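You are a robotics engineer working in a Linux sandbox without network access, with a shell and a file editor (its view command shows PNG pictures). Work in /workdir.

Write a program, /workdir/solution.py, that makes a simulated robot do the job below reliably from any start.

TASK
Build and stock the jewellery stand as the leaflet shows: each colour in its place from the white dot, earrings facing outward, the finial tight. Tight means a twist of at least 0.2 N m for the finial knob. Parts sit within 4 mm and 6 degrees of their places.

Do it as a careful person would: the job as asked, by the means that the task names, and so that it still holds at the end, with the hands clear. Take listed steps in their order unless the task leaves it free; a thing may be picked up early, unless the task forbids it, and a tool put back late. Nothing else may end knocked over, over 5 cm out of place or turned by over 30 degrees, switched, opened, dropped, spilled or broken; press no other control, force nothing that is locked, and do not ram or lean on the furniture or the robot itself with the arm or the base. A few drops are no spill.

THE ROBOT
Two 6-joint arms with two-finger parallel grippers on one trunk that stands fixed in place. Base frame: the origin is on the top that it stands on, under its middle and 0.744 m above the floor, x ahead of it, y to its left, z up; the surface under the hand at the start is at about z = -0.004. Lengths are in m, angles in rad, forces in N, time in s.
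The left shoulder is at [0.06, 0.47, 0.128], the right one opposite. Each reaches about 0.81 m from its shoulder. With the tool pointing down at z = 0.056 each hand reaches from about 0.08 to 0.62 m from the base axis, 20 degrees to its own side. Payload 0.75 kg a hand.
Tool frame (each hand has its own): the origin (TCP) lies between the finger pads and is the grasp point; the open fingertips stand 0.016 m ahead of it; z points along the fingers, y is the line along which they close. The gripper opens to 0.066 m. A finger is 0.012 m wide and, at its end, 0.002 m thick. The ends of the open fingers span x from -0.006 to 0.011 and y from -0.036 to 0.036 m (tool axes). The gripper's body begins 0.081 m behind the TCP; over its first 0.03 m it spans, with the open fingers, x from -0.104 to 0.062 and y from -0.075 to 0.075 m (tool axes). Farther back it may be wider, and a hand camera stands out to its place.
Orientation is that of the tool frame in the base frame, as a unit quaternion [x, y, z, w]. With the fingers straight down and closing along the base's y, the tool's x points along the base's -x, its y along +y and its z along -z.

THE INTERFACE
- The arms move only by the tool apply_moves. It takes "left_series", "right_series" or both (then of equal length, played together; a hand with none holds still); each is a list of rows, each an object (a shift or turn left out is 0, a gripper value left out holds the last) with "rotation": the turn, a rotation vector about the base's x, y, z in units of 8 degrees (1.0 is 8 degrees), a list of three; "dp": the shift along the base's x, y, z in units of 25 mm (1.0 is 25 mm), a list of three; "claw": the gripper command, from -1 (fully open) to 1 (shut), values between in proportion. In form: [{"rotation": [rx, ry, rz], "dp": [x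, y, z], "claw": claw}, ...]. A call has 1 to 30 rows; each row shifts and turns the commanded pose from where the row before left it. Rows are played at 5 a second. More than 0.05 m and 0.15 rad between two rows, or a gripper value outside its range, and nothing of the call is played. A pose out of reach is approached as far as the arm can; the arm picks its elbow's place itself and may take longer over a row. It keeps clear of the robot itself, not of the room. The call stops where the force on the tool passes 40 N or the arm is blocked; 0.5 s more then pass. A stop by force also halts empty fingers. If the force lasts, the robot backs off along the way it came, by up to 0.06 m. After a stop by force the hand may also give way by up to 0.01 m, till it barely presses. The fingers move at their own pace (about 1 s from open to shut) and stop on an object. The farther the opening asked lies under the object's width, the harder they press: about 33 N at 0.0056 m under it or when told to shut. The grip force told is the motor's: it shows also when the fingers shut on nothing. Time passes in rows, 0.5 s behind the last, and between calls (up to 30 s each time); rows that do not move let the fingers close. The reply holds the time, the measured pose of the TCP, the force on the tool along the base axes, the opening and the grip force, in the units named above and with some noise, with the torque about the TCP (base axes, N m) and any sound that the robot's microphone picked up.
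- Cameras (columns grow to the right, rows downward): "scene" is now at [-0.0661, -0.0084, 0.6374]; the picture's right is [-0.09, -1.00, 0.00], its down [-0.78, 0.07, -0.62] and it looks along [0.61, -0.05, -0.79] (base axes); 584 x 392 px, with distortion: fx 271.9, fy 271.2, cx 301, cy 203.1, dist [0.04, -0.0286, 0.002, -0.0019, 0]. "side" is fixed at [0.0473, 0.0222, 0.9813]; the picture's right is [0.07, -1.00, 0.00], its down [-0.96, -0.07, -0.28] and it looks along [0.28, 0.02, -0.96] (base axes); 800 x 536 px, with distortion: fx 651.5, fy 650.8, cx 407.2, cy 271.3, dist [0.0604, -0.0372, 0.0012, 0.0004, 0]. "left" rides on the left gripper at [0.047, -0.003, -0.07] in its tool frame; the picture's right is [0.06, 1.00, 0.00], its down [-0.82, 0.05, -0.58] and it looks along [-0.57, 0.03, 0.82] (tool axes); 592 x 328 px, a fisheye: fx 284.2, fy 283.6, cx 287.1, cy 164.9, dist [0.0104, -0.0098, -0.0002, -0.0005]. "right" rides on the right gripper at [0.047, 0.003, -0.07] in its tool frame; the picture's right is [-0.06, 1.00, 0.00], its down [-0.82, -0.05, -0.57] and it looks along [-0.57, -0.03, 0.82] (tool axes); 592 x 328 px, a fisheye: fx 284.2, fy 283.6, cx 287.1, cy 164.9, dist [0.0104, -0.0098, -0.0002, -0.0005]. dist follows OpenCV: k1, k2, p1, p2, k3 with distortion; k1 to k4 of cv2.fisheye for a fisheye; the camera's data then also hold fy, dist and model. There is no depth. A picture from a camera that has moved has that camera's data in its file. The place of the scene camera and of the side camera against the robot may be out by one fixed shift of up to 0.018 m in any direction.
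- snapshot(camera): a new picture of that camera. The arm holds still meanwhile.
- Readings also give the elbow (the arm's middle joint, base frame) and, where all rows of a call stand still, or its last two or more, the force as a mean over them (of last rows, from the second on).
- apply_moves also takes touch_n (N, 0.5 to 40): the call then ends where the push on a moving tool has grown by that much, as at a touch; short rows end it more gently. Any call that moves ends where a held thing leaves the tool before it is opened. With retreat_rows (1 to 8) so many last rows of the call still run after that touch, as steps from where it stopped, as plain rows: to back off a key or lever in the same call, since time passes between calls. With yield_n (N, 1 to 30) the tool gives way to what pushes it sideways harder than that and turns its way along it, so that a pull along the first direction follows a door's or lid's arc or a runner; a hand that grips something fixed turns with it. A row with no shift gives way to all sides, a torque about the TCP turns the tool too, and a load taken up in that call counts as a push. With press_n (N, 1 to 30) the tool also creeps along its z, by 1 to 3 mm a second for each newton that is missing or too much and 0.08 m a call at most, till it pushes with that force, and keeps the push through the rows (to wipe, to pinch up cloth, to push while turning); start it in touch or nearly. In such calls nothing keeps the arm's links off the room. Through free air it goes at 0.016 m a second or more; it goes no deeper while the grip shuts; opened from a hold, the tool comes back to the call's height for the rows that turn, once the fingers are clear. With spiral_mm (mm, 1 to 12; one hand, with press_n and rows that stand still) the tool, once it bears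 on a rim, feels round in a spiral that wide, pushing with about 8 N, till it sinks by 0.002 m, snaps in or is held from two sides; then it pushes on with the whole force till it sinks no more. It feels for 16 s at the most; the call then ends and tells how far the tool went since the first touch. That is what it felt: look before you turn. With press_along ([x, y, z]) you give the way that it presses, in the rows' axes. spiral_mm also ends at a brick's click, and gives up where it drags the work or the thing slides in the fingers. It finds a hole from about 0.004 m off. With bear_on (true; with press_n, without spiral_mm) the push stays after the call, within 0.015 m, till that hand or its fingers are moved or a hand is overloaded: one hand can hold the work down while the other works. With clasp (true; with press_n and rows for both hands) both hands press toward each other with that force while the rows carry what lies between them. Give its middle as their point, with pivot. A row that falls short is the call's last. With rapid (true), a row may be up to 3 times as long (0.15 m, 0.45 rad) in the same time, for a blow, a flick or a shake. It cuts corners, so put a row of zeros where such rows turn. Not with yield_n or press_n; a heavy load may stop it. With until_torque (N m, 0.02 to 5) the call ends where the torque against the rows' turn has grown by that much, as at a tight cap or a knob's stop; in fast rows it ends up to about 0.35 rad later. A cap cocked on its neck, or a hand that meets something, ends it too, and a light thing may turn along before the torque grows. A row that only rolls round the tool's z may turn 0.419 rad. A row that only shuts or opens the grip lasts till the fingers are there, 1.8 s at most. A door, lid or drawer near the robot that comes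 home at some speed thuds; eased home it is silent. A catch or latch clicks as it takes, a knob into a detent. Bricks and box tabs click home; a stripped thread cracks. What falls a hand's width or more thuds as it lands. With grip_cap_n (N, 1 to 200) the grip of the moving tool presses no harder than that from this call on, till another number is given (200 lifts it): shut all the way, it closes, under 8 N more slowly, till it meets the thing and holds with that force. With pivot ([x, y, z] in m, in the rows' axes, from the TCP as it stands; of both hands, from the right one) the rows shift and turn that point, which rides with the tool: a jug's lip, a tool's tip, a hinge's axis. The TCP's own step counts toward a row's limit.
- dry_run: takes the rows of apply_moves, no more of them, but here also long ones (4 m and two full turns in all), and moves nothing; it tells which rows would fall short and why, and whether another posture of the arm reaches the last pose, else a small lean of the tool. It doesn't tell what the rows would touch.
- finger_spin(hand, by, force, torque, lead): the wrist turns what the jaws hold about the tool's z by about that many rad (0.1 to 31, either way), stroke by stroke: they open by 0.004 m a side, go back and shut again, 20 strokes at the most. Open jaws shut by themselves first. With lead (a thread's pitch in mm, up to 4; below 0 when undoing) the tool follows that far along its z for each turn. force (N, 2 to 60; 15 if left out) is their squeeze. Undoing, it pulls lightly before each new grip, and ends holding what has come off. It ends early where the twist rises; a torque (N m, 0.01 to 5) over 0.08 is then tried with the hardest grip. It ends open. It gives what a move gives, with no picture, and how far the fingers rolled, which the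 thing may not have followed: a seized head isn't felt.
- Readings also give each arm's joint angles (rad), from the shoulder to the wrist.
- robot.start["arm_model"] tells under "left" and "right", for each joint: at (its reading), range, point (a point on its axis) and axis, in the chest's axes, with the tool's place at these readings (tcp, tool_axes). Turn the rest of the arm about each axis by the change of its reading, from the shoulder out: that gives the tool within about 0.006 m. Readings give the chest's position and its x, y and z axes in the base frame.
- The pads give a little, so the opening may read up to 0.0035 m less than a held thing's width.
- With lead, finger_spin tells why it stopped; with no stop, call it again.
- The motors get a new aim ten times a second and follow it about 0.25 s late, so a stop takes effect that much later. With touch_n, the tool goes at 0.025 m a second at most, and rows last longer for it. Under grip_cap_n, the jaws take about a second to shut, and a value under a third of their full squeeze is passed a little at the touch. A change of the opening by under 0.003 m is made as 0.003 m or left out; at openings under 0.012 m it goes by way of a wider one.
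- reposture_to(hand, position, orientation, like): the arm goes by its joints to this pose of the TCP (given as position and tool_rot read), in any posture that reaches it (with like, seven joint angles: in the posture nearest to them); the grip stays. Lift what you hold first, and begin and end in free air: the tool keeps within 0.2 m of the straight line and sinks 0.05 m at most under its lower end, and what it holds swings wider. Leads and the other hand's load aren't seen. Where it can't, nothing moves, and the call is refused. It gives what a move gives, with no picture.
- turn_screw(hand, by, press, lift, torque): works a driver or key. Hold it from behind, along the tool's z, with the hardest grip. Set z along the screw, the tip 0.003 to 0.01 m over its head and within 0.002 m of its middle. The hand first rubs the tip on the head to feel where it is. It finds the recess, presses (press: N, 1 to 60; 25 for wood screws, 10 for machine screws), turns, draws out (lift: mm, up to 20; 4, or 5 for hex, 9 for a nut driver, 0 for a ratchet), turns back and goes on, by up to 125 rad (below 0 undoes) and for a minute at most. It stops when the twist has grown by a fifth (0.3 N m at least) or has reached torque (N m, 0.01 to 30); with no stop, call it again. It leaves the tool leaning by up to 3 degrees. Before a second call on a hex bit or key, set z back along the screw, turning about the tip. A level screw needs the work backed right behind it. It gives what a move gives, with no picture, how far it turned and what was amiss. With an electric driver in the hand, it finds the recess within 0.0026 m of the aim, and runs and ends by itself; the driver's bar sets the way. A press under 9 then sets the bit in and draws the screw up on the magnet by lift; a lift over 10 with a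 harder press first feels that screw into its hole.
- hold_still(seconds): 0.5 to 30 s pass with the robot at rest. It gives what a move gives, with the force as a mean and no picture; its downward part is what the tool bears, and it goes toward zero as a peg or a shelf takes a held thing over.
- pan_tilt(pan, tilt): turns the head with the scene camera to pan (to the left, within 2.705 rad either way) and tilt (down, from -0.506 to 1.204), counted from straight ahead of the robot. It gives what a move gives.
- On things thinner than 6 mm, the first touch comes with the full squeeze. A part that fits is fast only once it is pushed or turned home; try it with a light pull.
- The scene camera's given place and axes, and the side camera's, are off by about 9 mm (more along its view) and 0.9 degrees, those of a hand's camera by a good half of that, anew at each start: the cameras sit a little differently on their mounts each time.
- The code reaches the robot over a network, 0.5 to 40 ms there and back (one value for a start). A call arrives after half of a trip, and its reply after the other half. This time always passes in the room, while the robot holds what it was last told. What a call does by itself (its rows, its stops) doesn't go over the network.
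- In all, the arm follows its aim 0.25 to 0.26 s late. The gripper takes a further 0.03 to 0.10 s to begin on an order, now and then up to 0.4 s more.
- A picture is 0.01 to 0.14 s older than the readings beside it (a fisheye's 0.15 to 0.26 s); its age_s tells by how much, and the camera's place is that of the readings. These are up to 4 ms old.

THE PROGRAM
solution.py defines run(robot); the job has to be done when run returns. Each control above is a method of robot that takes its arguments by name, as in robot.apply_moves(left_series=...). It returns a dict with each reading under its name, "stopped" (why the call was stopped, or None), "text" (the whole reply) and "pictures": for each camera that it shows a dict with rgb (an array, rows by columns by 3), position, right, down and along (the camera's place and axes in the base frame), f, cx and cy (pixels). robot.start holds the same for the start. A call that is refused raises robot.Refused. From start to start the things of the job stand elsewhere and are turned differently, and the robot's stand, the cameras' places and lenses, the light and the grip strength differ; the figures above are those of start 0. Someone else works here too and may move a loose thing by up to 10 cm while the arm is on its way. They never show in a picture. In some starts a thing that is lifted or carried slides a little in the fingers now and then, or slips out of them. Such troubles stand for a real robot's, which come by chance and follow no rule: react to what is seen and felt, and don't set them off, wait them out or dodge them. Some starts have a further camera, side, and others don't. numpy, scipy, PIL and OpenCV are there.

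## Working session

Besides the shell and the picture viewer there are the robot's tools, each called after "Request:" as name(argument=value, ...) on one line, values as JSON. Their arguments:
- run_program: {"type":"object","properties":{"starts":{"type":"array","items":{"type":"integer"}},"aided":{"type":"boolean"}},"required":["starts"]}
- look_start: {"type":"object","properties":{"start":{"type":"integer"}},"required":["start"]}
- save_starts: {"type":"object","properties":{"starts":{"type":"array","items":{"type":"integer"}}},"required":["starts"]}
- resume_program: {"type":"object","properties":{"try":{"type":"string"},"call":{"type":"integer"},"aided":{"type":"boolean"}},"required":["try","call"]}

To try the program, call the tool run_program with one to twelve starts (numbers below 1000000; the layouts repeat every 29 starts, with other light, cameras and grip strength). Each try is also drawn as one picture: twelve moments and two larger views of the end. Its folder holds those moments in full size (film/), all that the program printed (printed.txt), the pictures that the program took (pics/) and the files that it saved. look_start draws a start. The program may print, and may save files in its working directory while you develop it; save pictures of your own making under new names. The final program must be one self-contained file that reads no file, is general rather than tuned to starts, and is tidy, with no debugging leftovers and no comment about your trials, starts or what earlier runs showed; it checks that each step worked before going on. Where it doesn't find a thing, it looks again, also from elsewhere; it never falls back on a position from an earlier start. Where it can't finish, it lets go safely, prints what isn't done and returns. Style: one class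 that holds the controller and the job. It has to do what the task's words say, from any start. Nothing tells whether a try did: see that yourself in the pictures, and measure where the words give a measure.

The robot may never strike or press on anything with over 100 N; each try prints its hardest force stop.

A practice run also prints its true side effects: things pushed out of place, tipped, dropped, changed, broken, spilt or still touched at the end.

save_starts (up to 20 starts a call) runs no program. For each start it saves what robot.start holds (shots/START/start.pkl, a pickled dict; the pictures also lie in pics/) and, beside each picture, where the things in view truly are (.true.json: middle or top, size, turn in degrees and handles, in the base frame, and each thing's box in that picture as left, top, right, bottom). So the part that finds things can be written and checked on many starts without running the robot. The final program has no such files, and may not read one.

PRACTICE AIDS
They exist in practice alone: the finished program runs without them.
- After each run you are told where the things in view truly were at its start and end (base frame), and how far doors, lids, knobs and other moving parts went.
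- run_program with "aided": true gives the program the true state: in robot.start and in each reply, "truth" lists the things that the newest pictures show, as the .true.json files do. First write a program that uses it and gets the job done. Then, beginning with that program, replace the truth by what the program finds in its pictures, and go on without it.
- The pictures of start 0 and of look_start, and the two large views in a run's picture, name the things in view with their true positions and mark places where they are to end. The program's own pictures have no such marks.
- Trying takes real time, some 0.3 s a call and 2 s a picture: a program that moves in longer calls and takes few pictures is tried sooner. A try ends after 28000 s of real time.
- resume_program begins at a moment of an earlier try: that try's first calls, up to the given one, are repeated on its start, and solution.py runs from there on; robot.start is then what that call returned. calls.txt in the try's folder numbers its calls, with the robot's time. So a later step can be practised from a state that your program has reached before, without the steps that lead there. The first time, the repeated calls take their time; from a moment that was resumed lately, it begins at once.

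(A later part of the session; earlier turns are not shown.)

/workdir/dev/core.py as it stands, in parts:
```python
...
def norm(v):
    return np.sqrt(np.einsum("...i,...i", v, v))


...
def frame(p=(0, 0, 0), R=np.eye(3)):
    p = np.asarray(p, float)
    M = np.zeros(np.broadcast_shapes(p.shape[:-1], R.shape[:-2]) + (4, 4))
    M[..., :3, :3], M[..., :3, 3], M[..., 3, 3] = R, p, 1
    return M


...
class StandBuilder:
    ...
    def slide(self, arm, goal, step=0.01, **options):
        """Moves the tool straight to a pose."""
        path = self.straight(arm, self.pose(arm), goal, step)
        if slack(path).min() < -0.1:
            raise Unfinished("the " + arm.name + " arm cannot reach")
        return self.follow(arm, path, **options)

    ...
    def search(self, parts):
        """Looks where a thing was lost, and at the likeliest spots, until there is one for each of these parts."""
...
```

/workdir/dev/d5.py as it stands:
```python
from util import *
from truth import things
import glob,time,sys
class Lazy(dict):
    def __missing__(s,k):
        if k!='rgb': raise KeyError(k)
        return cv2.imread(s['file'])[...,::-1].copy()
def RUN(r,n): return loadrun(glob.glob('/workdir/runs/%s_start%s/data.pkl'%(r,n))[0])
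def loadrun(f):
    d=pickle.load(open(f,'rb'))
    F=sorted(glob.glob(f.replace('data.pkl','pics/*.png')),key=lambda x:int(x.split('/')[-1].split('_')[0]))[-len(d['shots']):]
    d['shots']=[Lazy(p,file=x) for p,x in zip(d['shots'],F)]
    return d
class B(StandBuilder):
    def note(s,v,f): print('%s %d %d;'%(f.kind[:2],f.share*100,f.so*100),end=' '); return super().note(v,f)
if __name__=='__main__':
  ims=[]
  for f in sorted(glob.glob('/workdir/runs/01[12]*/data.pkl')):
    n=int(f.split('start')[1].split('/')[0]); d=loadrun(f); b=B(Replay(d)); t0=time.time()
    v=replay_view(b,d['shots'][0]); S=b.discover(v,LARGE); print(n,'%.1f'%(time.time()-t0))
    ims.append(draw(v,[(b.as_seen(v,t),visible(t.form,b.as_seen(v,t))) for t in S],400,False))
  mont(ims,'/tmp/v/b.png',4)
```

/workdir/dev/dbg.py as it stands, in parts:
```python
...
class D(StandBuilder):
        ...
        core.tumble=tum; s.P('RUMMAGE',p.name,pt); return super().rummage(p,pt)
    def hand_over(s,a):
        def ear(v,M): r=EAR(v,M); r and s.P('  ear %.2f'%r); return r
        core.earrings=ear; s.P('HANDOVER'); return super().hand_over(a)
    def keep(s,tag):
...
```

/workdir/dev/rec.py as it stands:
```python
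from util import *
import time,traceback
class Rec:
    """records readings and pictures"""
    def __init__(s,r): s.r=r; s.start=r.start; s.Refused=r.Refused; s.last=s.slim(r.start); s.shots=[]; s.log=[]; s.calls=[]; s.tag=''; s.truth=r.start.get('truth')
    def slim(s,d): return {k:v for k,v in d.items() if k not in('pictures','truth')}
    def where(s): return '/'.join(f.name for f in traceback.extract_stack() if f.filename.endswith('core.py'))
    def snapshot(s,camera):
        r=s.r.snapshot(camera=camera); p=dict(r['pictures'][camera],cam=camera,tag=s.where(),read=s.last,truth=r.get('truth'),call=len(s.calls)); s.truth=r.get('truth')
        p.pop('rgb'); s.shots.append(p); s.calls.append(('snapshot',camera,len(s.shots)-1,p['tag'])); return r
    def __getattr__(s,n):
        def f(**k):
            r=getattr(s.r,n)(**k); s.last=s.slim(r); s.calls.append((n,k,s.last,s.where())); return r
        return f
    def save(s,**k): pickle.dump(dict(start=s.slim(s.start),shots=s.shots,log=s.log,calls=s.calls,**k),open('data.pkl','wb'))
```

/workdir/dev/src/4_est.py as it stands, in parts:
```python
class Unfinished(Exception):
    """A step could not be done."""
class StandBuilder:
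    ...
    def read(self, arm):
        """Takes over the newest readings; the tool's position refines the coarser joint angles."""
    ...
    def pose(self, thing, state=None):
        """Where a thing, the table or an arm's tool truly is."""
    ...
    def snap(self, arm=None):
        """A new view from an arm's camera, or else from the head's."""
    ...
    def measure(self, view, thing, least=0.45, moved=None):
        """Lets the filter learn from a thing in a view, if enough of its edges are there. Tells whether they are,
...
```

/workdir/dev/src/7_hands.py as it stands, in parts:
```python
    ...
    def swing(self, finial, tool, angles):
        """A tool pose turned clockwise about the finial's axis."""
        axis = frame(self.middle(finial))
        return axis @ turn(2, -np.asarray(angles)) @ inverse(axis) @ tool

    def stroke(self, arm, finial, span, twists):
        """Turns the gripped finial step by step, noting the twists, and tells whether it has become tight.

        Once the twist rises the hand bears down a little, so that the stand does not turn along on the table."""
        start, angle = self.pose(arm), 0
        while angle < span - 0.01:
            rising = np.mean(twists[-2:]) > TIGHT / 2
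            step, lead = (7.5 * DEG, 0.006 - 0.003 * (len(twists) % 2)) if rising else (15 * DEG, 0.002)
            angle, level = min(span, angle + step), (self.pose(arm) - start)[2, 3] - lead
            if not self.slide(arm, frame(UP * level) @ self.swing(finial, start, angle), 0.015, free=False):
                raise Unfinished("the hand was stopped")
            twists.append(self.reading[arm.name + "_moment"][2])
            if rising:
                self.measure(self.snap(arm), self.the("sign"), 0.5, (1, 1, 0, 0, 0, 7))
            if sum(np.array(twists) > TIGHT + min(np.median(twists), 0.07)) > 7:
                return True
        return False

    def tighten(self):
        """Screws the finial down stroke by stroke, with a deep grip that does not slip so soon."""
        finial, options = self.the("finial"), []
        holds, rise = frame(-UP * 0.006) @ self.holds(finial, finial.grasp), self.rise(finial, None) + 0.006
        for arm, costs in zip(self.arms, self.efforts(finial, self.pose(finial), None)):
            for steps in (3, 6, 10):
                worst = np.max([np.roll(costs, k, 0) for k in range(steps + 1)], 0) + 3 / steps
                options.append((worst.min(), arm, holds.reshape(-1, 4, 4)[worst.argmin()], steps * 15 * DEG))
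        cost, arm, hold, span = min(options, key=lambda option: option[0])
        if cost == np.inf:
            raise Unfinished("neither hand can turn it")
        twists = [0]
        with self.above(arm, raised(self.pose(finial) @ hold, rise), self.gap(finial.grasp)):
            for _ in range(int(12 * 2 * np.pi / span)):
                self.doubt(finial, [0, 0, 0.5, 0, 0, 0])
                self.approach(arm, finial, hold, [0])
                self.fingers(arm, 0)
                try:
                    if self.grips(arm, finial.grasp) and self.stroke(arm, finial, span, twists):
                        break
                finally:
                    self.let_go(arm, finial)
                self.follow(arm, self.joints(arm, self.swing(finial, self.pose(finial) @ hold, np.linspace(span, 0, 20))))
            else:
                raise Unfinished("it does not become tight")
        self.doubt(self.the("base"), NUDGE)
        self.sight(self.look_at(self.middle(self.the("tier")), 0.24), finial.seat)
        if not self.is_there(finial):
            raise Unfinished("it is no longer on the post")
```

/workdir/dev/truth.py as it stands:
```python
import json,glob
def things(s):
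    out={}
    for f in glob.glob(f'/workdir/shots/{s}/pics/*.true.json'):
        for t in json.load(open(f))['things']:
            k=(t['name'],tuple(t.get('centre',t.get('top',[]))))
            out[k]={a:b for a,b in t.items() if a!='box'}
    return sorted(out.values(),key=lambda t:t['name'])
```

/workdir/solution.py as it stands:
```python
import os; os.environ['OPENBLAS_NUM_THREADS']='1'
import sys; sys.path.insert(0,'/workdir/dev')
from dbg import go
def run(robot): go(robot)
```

```bash
cd /workdir/dev; sed -i 's/def hand_over(s,a):/def hand_over(s,*a):/; s/super().hand_over(a)/super().hand_over(*a)/' dbg.py; cat > tq.py <<'E'
"""tq.py run: torque traces of the tightening (M x100 / Fz / sign yaw step)"""
import glob,re,sys
for f in sorted(glob.glob('/workdir/runs/%s_*/log.txt'%sys.argv[1])):
    S=[]; g=''
    for l in open(f):
        m=re.search(r'stroke.*F \[(.*?)\].*M ([-\d.]+)',l)
        if m: S.append([float(m[2]),float(m[1].split()[2]),None])
        m=re.search(r'see sign.*\[(.*?)\]',l)
        if m and S and S[-1] and S[-1][2] is None: S[-1][2]=float(m[1].split()[5])
        m=re.search(r'fingers (\S+) (\S+)$',l)
        if m and S and S[-1] and float(m[2])<1: S.append(None)
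        if m and float(m[2])>1: g=m[2]
    if not S: continue
    k=[i for i,s in enumerate(S) if s and s[0]>.12]; k=k[0] if k else len(S)
    import numpy as np
    print(f.split('start')[1][:-8],'grip',g,'strokes',S.count(None),'med %.2f'%np.median([s[0] for s in S if s]),' '.join('|' if s is None else '%d/%d'%(s[0]*100,s[1])+('(%d)'%-s[2] if s[2] and abs(s[2])>=1 else '') for s in S[max(k-2,0):]))
E
python tq.py 037
```

```text
107 grip 23.9 strokes 16 med 0.05 4/0 5/-1 19/0 20/11(5) 24/0(3) 16/6(2) 21/-1 31/5 21/0(6) 28/6 14/2 20/5 35/1(2) | 16/10 24/0 31/5 22/0(5) 25/9(3) 21/0(5) 9/14(2) 19/0 26/12 16/2 17/9 25/1(1) 25/7(2) 18/0 17/11 30/1 20/7 16/1 28/6 20/0 | 26/12 24/1(5) 24/13(1) 17/7 24/5 24/0(6) 22/9(1) 15/0 24/10 30/1(4) 31/9(5) |
110 grip 33.1 strokes 17 med 0.04 7/14 | 21/6 25/15(4) 24/0(3) 32/15(2) 30/0(2) 35/6(3) 26/3(5) 47/13(1) 31/2(4) 28/6 33/4 50/15 |
114 grip 32.0 strokes 16 med 0.04 3/10 9/4 23/3 27/8(4) 35/12 45/4 46/9(1) 42/4 28/10 31/1(1) 42/6(2) |
115 grip 26.8 strokes 19 med 0.04 4/9 5/-1 17/-1 22/14(4) 16/0(4) 23/12(2) 20/0(5) 28/15 22/0(5) 32/7(6) 13/-1(6) 24/0(7) 17/-1(7) 19/0(7) 15/-1 34/13 21/3 | 37/10(15) 33/0(6) 30/17 28/0(3) 18/16 32/0(2) |
30 grip 32.6 strokes 13 med 0.04 5/1 | 19/13 24/16(2) 30/0 45/14 31/0(5) 50/10(2) 28/0(6) 34/7(6) 28/4(7) 48/10(6) |
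32 grip 33.3 strokes 28 med 0.07 | 10/4 23/4 23/5(1) 31/7 30/0(6) 41/3(5) 28/0(6) 36/1(5) 35/0(6) 39/1(4) | 27/2(2) 40/5(5) 25/0(6) 41/0(7) |
61 grip 23.1 strokes 29 med 0.06 7/0 3/0 16/0 | 8/4 5/6(1) 5/4 1/0 8/0 9/0 6/0 | 6/4 2/4 4/0 9/0 6/0 8/0 | 10/4 6/4 2/0 -1/1 4/0 7/0 | 4/5 2/4 7/0 7/0 7/0 9/0 | 11/5 -1/3 -3/1 5/0 5/0 7/0 | -1/4 10/4 1/0 3/0 5/0 8/0 | 4/5 6/5 3/0 3/0 9/0 6/0 | 8/4 5/4 5/0 6/0 6/0 8/0 | 9/4 8/4 3/0 6/0 8/0 7/0 | 6/4 5/4 4/0 2/1 9/0 5/0 | 9/4 5/3 0/0 4/0 3/0 10/0 | 10/5 -3/2 6/0 5/0 5/0 11/0 | 3/4 2/5 4/0 7/0 1/0 8/0 | 10/4 5/4 3/0 7/0 -4/1 10/0 | 8/5 -2/3 -3/0 7/0 7/0 11/0 | 9/4 25/3 27/5 27/0(6) 27/0(3) 19/0 26/0 27/0(5) 37/0(4) 28/0(7) | 26/5 21/0 24/4 25/0 24/1 28/0(1) 33/1(3) 31/0(2) 23/0 34/0(1) 31/0(3) 31/0(5) | 28/4 |
92 grip 24.6 strokes 22 med 0.06 5/5 7/6 23/5 18/11(3) 22/13 31/3 23/10 14/1 22/10 21/1 0/13 | 24/5 11/17(1) 27/6 17/16 16/5 22/14 24/10 14/5 19/5 22/10 16/5 14/8 10/5 21/17 19/11 24/15 17/8 21/11 17/6 | 11/10 23/1 12/12 11/5 18/17 17/5 13/10 19/4 14/5 9/5 20/8 18/7 22/14 20/13 26/15 23/9 23/8 17/4 20/7 16/5(-1) | 25/9(1) 13/1 26/16 20/4 8/16 22/5 11/10 12/5 27/10 19/3 18/8 20/4 31/13 15/10 25/8 20/12 25/8 23/8 33/8 19/3 | 13/11(7) 31/1 21/11 19/9 31/16 18/8 13/9 26/5 22/12 21/10 37/8 28/9 22/8 28/11 30/7 17/3 26/7 41/11 |
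```

```bash
cd /workdir/dev; cat > tq2.py <<'E'
from d5 import *
for n in sys.argv[2:]:
    d=RUN(sys.argv[1],n); S=[]; prev=None
    for c in d['calls']:
        if c[0]!='apply_moves' or 'tighten' not in c[3]: continue
        a='left' if 'left_series' in c[1] else 'right'; r=c[2]
        if 'stroke' in c[3]:
            if 'stroke' not in prev[3]: S.append([]); z0=prev[2][a+'_position'][2]
            S[-1].append((r[a+'_moment'][2],*r[a+'_mean force'],(r[a+'_position'][2]-z0)*1e3,r[a+'_opening']*1e3,z0*1e3,np.degrees(np.arccos(-Rotation.from_quat(r[a+'_tool_rot']).as_matrix()[2,2]))))
        prev=c
    for s in S:
        s=np.array(s)
        if s[:,0].mean()>.13:
            print(n,a,'z0 %.1f tilt %.0f'%tuple(s[0,6:]))
            for nm,v in(('M',s[:,0]*100),('Fz',s[:,3]),('Fh',norm(s[:,1:3])),('dz',s[:,4]),('op',s[:,5]*10-250)): print('   %2s'%nm,' '.join('%3.0f'%x for x in v))
E
python tq2.py 037 92 107 114; grep -n "stroke" ../runs/032_start62/log.txt | wc -l; sed -n 1,50p ../runs/032_start62/log.txt | cut -c1-110; cat ../runs/032_start62/solution.py
```

```text
92 left z0 217.1 tilt 6
    M   8   0   4   5   7  23  18  22  31  23  14  22  21   0
   Fz  11  10   8   5   6   5  11  13   3  10   1  10   1  13
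   Fh   5   4   5   6   3   6   5   1   7   3   8   1   7   4
   dz  -0  -0  -0  -1  -0  -1  -1  -2  -2  -2  -3  -3  -3  -5
   op   7   7   7   7   7   7   9   9   9   9   6   7   9  -9
92 left z0 217.8 tilt 6
    M  24  11  27  17  16  22  24  14  19  22  16  14  10  21  19  24  17  21  17
   Fz   5  17   6  16   5  14  10   5   5  10   5   8   5  17  11  15   8  11   6
   Fh   6   5   2   5   2   4   3   5   1   7   2   7   1   5   3   5   1   5   0
   dz  -0  -2  -2  -3  -3  -4  -5  -7  -8  -9 -10 -11 -11 -11 -11 -11 -11 -11 -11
   op  10   9   9   9   7   7   7  -9 -14 -16 -18 -19 -20 -19 -21 -21 -22 -22 -22
92 left z0 217.8 tilt 6
    M  11  23  12  11  18  17  13  19  14   9  20  18  22  20  26  23  23  17  20  16
   Fz  10   1  12   5  17   5  10   4   5   5   8   7  14  13  15   9   8   4   7   5
   Fh   6   6   2   1   5   0   7   1   7   2   8   1   6   3   6   5   8   8   8   8
   dz  -1  -1  -2  -3  -4  -4  -5  -7  -8 -10 -11 -11 -11 -11 -11 -11 -11 -11 -11 -11
   op   9   9   9   9   9   9   9 -11 -12 -17 -21 -21 -21 -21 -21 -21 -20 -19 -19 -21
92 left z0 217.5 tilt 6
    M  25  13  26  20   8  22  11  12  27  19  18  20  31  15  25  20  25  23  33  19
   Fz   9   1  16   4  16   5  10   5  10   3   8   4  13  10   8  12   8   8   8   3
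   Fh   7   5   4   2   4   1   4   1   6   2   7   3   7   1   8   4   9   9   9   7
   dz  -1  -1  -2  -2  -3  -4  -6  -8  -9 -10 -11 -10 -11 -10 -11 -10 -10 -10 -10 -10
   op   9   6   9   9   7   9  -8 -12 -17 -17 -19 -21 -19 -18 -20 -20 -18 -19 -20 -19
92 left z0 216.9 tilt 6
    M  13  31  21  19  31  18  13  26  22  21  37  28  22  28  30  17  26  41
   Fz  11   1  11   9  16   8   9   5  12  10   8   9   8  11   7   3   7  11
   Fh   6   6   2   2   4   2   6   1   4   2   7   6   8   2   8   4   8   4
   dz  -0  -0  -2  -2  -4  -4  -7  -8 -10 -10 -10 -10 -10 -10 -10  -9  -9  -9
   op   9   9   9   9   9   9 -12 -15 -18 -19 -21 -18 -19 -21 -18 -19 -20 -19
107 left z0 210.9 tilt 1
    M   5   4   4   5  19  20  24  16  21  31  21  28  14  20  35
   Fz  11   3  -0  -1   0  11  -0   6  -1   5   0   6   2   5   1
   Fh   5   1   6   7   3   2   8   6   4   8   6   8   4   7   5
   dz  -0  -0   0   0  -0  -1  -1  -1  -1  -1  -1  -1  -1  -1  -1
   op  -6  -6  -6  -6  -6  -6  -2  -6  -6  -6  -6  -6  -6  -6  -6
107 left z0 211.1 tilt 1
    M  16  24  31  22  25  21   9  19  26  16  17  25  25  18  17  30  20  16  28  20
   Fz  10   0   5  -0   9   0  14  -0  12   2   9   1   7   0  11   1   7   1   6  -0
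   Fh   3   5   1   7   3   6   5   7   4   1   5   1   3   1   6   3   7   6   7   1
   dz  -1  -1  -1  -0  -1  -1  -2  -2  -3  -3  -4  -4  -4  -4  -5  -4  -5  -5  -5  -5
   op  -6  -6  -6  -6  -6  -6  -6  -6  -6  -6  -6  -6  -6  -6  -6  -6  -6  -6  -6  -6
107 left z0 211.5 tilt 1
    M  26  24  24  17  24  24  22  15  24  30  31
   Fz  12   1  13   7   5   0   9  -0  10   1   9
   Fh   4   0   4   3   2   3   2   7   2   2   2
   dz  -0  -0  -1  -1  -2  -2  -2  -2  -3  -3  -3
   op  -6  -6  -2  -6  -6  -6  -6  -6  -6  -6  -6
114 left z0 218.6 tilt 1
    M   2   6   3   3   9  23  27  35  45  46  42  29  31  42
   Fz   8   7  13  10   4   3   8  12   4   9   4  10   1   6
   Fh   2   2   4   5   5   1   3   5   2   1   0   6   0   6
   dz   0  -0  -0  -0  -0  -0  -0  -0  -0  -1  -1  -1  -1  -1
   op   6   6   6   6   6   6   6   6   6   6   6   6   6   6
0
5 t1641   see base 0.77/0.79 len744 sur1.0  [ 0.  -0.6 -0.5 -0.1 -0.1 -0. ] #0
7 t1644   see finial 0.74 len201 sur1.3  [ 0.2  0.4 -5.4 -0.1  0.1 -0. ] #1
9 t1647   see base 0.75/0.71 len98 sur0.1  [ 0.  0. -0.  0. -0.  0.] #2
9 t1647   see post 0.00/0.00 len0 sur0.0 BAD [0. 0. 0. 0. 0. 0.] #2
9 t1647   see tier 0.68/0.77 len216 sur0.6 MOVED [-0.5  0.1 -0.   0.   0.  -3.8] #2
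9 t1647   see sign 0.90/0.92 len198 sur0.7  [-0.3  0.  -0.1 -0.   0.1  0.3] #2
10 t1647   see finial 0.66/0.66 len303 sur0.4  [ 0.2 -0.1  0.1 -0.   0.1 -0. ] #3
11 t1650   settle  [ 0.9  0.5 -1.6] F [3. 7. 3.] o39.5 
12 t1651   settle  [ 0.6  0.6 -1.2] F [4. 7. 3.] o39.5 
13 t1652   settle  [-0.  -0.9 -1.2] F [-0. -1. -3.] o39.5 
14 t1654   settle  [ 0.5  0.6 -0.9] F [2. 4. 0.] o39.5 
15 t1655   fingers 25.2 24.4
16 t1656     [-0.5  0.6 -0. ] F [4. 7. 3.] o25.2 
17 t1658     [-0.6  0.6 -0.1] F [4. 7. 3.] o25.5 
18 t1659     [-0.7  0.2 -0.1] F [3. 6. 1.] o25.5 
19 t1661     [-1.4 -0.4 -0.2] F [-2. -5. -0.] o25.2 
20 t1662     [-1.3 -0.1 -0. ] F [-3. -6. -0.] o25.5 
21 t1664     [-0.7  0.6 -0. ] F [-2. -6. -0.] o25.5 
22 t1665     [-0.5 -0.   0.3] F [-2. -6.  0.] o25.5 
23 t1667     [-0.7 -0.2 -0. ] F [-2. -6.  0.] o25.5 
24 t1668     [-1.1 -0.3 -0.1] F [-2. -7. -0.] o25.5 
25 t1670     [-0.6 -1.4  0. ] F [-3. -7. -0.] o25.2 
26 t1671     [-0.7 -0.5  0.1] F [-2. -7.  0.] o25.2 
27 t1673     [-0.6 -0.8 -0.1] F [-2. -8.  0.] o25.2 
29 t1674   let_go  [-0.7 -0.2  0.1] F [-1. -3.  0.] o25.2 
30 t1675   fingers 39.3 0.0
32 t1680   see base 0.58/0.56 len86 sur1.0  [ 0.  -0.4 -0.2 -0.1 -0.  -0. ] #5
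32 t1680   see post 0.00/0.00 len0 sur0.0 BAD [0. 0. 0. 0. 0. 0.] #5
32 t1680   see tier 0.26/0.37 len255 sur0.6 BAD [0. 0. 0. 0. 0. 0.] #5
32 t1680   see sign 0.20/0.28 len263 sur0.6 BAD [0. 0. 0. 0. 0. 0.] #5
33 t1680   see finial 0.69/0.73 len393 sur4.0  [ 1.5 -0.4 -0.1  0.2 -0.1 -0. ] #6
34 t1682   settle  [ 0.4  0.3 -0.8] F [3. 7. 2.] o39.3 
35 t1683   fingers 25.2 24.4
36 t1685     [ 0.6  0.7 -0.2] F [4. 7. 2.] o24.7 
37 t1686     [-0.8  0.2 -0.3] F [4. 7. 3.] o24.2 
38 t1688     [ 0.6  0.1 -0.1] F [ 1.  1. -0.] o24.2 
39 t1689     [-0.9  0.3  0.1] F [-0. -1. -0.] o24.2 
40 t1691     [-1.2  0.4  0.1] F [-2. -6. -0.] o24.2 
41 t1692     [-1.   0.5 -0.1] F [-2. -6. -0.] o24.2 
42 t1694     [-0.8  0.1 -0.1] F [-2. -7.  0.] o24.2 
43 t1695     [-1.  -0.2 -0.2] F [-3. -7.  0.] o24.2 
44 t1697     [-1.2 -1.3  0. ] F [-2. -7.  0.] o24.2 
45 t1698     [-0.9 -0.8 -0. ] F [-2. -7.  0.] o24.2 
46 t1700     [-1.1 -0.3 -0. ] F [-2. -7.  0.] o24.2 
47 t1701     [-0.8 -0.9  0. ] F [-2. -6.  0.] o24.2 
49 t1703   let_go  [-0.4  0.2  0. ] F [1. 3. 0.] o24.2 
50 t1704   fingers 39.3 0.0
52 t1709   see base 0.49/0.65 len91 sur1.3 MOVED [ 1.9 -1.4  0.  -0.   0.  -0. ] #8
52 t1709   see post 0.00/0.00 len0 sur0.0 BAD [0. 0. 0. 0. 0. 0.] #8
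52 t1709   see tier 0.57/0.55 len248 sur0.7  [0.3 0.1 0.2 0.  0.  2.4] #8
import os; os.environ['OPENBLAS_NUM_THREADS']='1'
import sys; sys.path.insert(0,'/workdir/dev')
from drop import *
class X(Drop):
    def job(s):
        s.decoys=[]; s.take(s.robot.hold_still(seconds=.5)); arm=s.arms[1]; s.active=None; arm.command=arm.q-droop(arm.q); arm.unsure=1
        s.travel(arm,arm.q+.1); s.travel(arm,arm.q-.1); s.confirm(s.the('base'))
        f=s.the('finial'); s.doubt(f,[0,0,4,0,0,0]); s.is_there(f); holds=s.holds(f,f.grasp); costs=s.efforts(f,s.pose(f),None)[1]
        worst=np.max([np.roll(costs,k,0) for k in range(7)],0); hold=holds.reshape(-1,4,4)[worst.argmin()]; span=90*DEG
        def yaw(): s.snap(arm); return [t['yaw'] for t in s.robot.truth if kind(t)=='base']
        with s.above(arm,raised(s.pose(f)@hold,.035),s.gap(f.grasp)):
            for deep,lead in ((0,0),(10,0),(0,3),(10,3),(5,3),(10,5),(0,5)):
                s.sight(s.snap(arm),f.seat); h=frame(-UP*deep*MM)@hold; s.approach(arm,f,h,[0]); s.fingers(arm,0); start=s.pose(arm); T=[];F=[]
                for a in np.arange(1,13)*7.5*DEG:
                    s.slide(arm,frame(UP*((s.pose(arm)-start)[2,3]-lead*MM))@s.swing(f,start,a),.015,free=False); T.append(s.reading['right_moment'][2]); F.append(arm.force[2])
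                print(deep,lead,np.array(T),'mean %.3f F %.1f dz %.1f o %.1f'%(np.mean(T[2:]),np.mean(F),(s.pose(arm)-start)[2,3]*1e3,arm.opening*1e3),yaw())
                s.let_go(arm,f); s.follow(arm,s.joints(arm,s.swing(f,s.pose(f)@hold,np.linspace(span,0,20))))
def run(robot): go(robot,'job',X,'031_start62/state_489.pkl')
```

```bash
cd /workdir/dev; cat > tq3.py <<'E'
from d5 import *
for n in (92,107,114,61,115):
    d=RUN('037',n); C=[c for c in d['calls'] if c[0]=='apply_moves' and 'tighten' in c[3]]
    S=[c for c in C if 'stroke' in c[3]]; a='left' if 'left_series' in S[0][1] else 'right'; o='right' if a=='left' else 'left'
    idle=np.array([c[2][o+'_moment'] for c in S]); free=np.array([c[2][a+'_moment'][2] for c in S[:100]])
    back=np.array([c[2][a+'_moment'][2] for c in C if c[3].endswith('tighten/follow/play')])
    print(n,'idle sd',idle.std(0).round(3)*100,'run',np.percentile(free,[5,25,50,75,95]),'back',np.percentile(back,[10,50,90]))
print(C[-5][2].keys())
E
python tq3.py; grep -l "until_torque" ../runs/0[12]*/solution.py; cat ../runs/020_start17/printed.txt | cut -c1-260 | head -20; cat ../runs/021_start17/printed.txt | cut -c1-260 | head -14
```

```text
92 idle sd [2.  2.4 2. ] run [0.01 0.03 0.05 0.06 0.08] back [-0.04 -0.01  0.01]
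107 idle sd [2.  2.2 2.1] run [0.01 0.03 0.04 0.05 0.07] back [-0.04 -0.02  0.  ]
114 idle sd [1.9 2.2 2. ] run [0.01 0.03 0.04 0.06 0.07] back [-0.06 -0.03 -0.  ]
61 idle sd [2.1 2.5 1.9] run [-0.01  0.04  0.06  0.08  0.1 ] back [-0.09 -0.07 -0.05]
115 idle sd [2.1 3.  2.2] run [0.01 0.03 0.04 0.05 0.08] back [-0.05 -0.03  0.01]
dict_keys(['stopped', 'text', 'time', 'left_position', 'left_tool_rot', 'left_wrist_force', 'left_mean force', 'left_moment', 'left_opening', 'left_gripper_force', 'left_joint angles', 'left_elbow', 'right_position', 'right_tool_rot', 'right_wrist_force', 'right_mean force', 'right_moment', 'right_opening', 'right_gripper_force', 'right_joint angles', 'right_elbow', "left joints allow a turn about the tool's z of", 'chest position', 'chest axes', 'head pan, tilt'])
../runs/018_start17/solution.py
../runs/019_start17/solution.py
Unfinished('it does not become tight') ['go', 'work', 'tighten']
fitted 6 cpu 3
fitted 6 cpu 3
```

```bash
cd /workdir/dev; cat > /tmp/e4.py <<'E'
t=open('src/7_hands.py').read()
a=t.index('        start, angle = self.pose(arm), 0\n'); b=t.index('    def tighten(')
t=t[:a]+'''        start, angle, sunk, lead = self.pose(arm), 0, 0, 0.004
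        while angle < span - 0.01 and sunk < 0.003:
            rising = np.mean(twists[-2:]) > TIGHT / 2
            angle = min(span, angle + (7.5 if rising else 15) * DEG)
            goal = frame(-UP * (sunk + (lead if rising else 0.002))) @ self.swing(finial, start, angle)
            if not self.slide(arm, goal, 0.015, free=False):
                raise Unfinished("the hand was stopped")
            twists.append(self.reading[arm.name + "_moment"][2])
            sunk = (start - self.pose(arm))[2, 3]
            if rising:
                lead = np.clip(lead + (7 - arm.force[2]) * 0.2 * MM, 0.002, 0.008)
                self.measure(self.snap(arm), self.the("sign"), 0.5, (1, 1, 0, 0, 0, 7))
            if sum(np.array(twists) > TIGHT + min(np.median(twists), 0.07)) > 3:
                return True
        return False

'''+t[b:]
open('src/7_hands.py','w').write(t)
E
python /tmp/e4.py; for n in 60 30 110 32; do echo == $n; grep -h "TROUBLE\|FORGET\|FALLEN\|TEXT" ../runs/037_start$n/log.txt | sed 's/  */ /g' | cut -c1-130; done; cat tr2.py; python tr2.py 037 60 | tail -22
```

```text
== 60
444 t794 FORGET card yellow [ 0.27 -0.1 0.03]
444 t794 TROUBLE yellow card it did not stay in its place
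459 t855 FALLEN yellow card [ 0.3 -0.11 0.03] tilt 59
== 30
21 t57 TROUBLE green card the base is not where it was seen
450 t805 TROUBLE post it does not go in
694 t1237 TROUBLE cone no free way for the right arm
698 t1252 TROUBLE cone no free way for the right arm
702 t1264 TROUBLE cone no free way for the right arm
== 110
444 t854 TROUBLE cone it is not where it was seen
450 t864 FORGET cone None [ 0.16 -0.11 0.02]
450 t864 TROUBLE cone it cannot be found
== 32
623 t1109 TEXT ['stopped in row 5 (right hand): the held thing left the tool; the commanded pose is now the measured one']
623 t1109 FORGET finial None [ 0.52 -0.07 0.14]
623 t1109 TROUBLE finial it slipped from the fingers
637 t1152 FALLEN finial [ 0.6 -0.11 0. ] tilt 2
"""tr2.py run start [from to]: newly seen truth positions"""
from d5 import *
d=RUN(*sys.argv[1:3]); seen=[]; a,b=map(int,sys.argv[3:5]) if len(sys.argv)>3 else (0,9999)
for k,p in enumerate(d['shots']):
    for x in p.get('truth') or []:
        if not any(kk==kind(x) and norm(np.subtract(x['centre'],c))<.004 for kk,c in seen):
            seen.append((kind(x),x['centre']))
            if k>3 and a<=p['call']<=b and 'feel' not in p['tag']: print('#%d'%k,p['call'],p['tag'][-34:-5],kind(x),x['centre'],x['tilt'])
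#22 50 prepare/search/survey/look_at tier [0.417, 0.241, 0.022] 0
#52 160 persist/fit_next/bring/insert card [0.214, -0.065, 0.03] 0
#59 186 persist/fit_next/bring/insert card [0.332, -0.068, 0.03] 1
#86 435 persist/fit_next/bring/insert card [0.259, -0.102, 0.032] 60
```

```bash
cd /workdir; ls; ls dev dev/src; cat dev/build.sh; cat dev/sol_dev.py; wc -l dev/src/*.py; ls -d */ | head -50
```

```text
dev
pics
runs
shots
solution.py
start0
dev:
__pycache__
ba.py
bm0.py
bm1.py
bm2.py
build.sh
c1.py
c2.py
c3.py
collect.py
core.py
d1.py
d2.py
d3.py
d4.py
d5.py
d6.py
dbg.py
drop.py
e1.py
e2.py
e3.py
e4.py
e5.py
ed.py
f1.py
f2.py
f3.py
f4.py
f5.py
fr.py
g1.py
g2.py
g3.py
g4.py
g5.py
g6.py
g7.py
geo.py
j1.py
k0.py
l1.py
l2.py
lg.sh
lib0.py
m1.py
m2.py
m3.py
mont.py
n1.py
n2.py
n3.py
n4.py
n5.py
n6.py
n7.py
ov.py
ov2.py
ov3.py
p1.py
p2.py
p3.py
p4.py
raw.py
rec.py
rp.py
sh.py
sm.py
sol_dev.py
sol_lowdrop.py
src
src_ctx3
src_ctx4
src_ctx5
src_ctx6
src_ctx7
t.py
tq.py
tq2.py
tq3.py
tr.py
tr2.py
truth.py
up.py
util.py
vis0.py

dev/src:
1_geom.py
2_shapes.py
3_vision.py
3z_job.py
4_est.py
5_move.py
6_find.py
7_hands.py
8_work.py
#!/bin/bash
cd /workdir/dev; python - <<'P'
import glob
out=''
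for f in sorted(glob.glob('src/*.py')):
    t=open(f).read().strip('\n')+'\n'
    out+=('' if not out else '\n' if t.startswith('    ') else '\n\n')+t
open('core.py','w').write(out)
P
import os; os.environ['OPENBLAS_NUM_THREADS']='1'
import sys; sys.path.insert(0,'/workdir/dev')
from dbg import go
def run(robot): go(robot)
  144 dev/src/1_geom.py
  162 dev/src/2_shapes.py
  292 dev/src/3_vision.py
   58 dev/src/3z_job.py
  207 dev/src/4_est.py
  160 dev/src/5_move.py
  331 dev/src/6_find.py
  396 dev/src/7_hands.py
   84 dev/src/8_work.py
 1834 total
dev/
pics/
runs/
shots/
start0/
```

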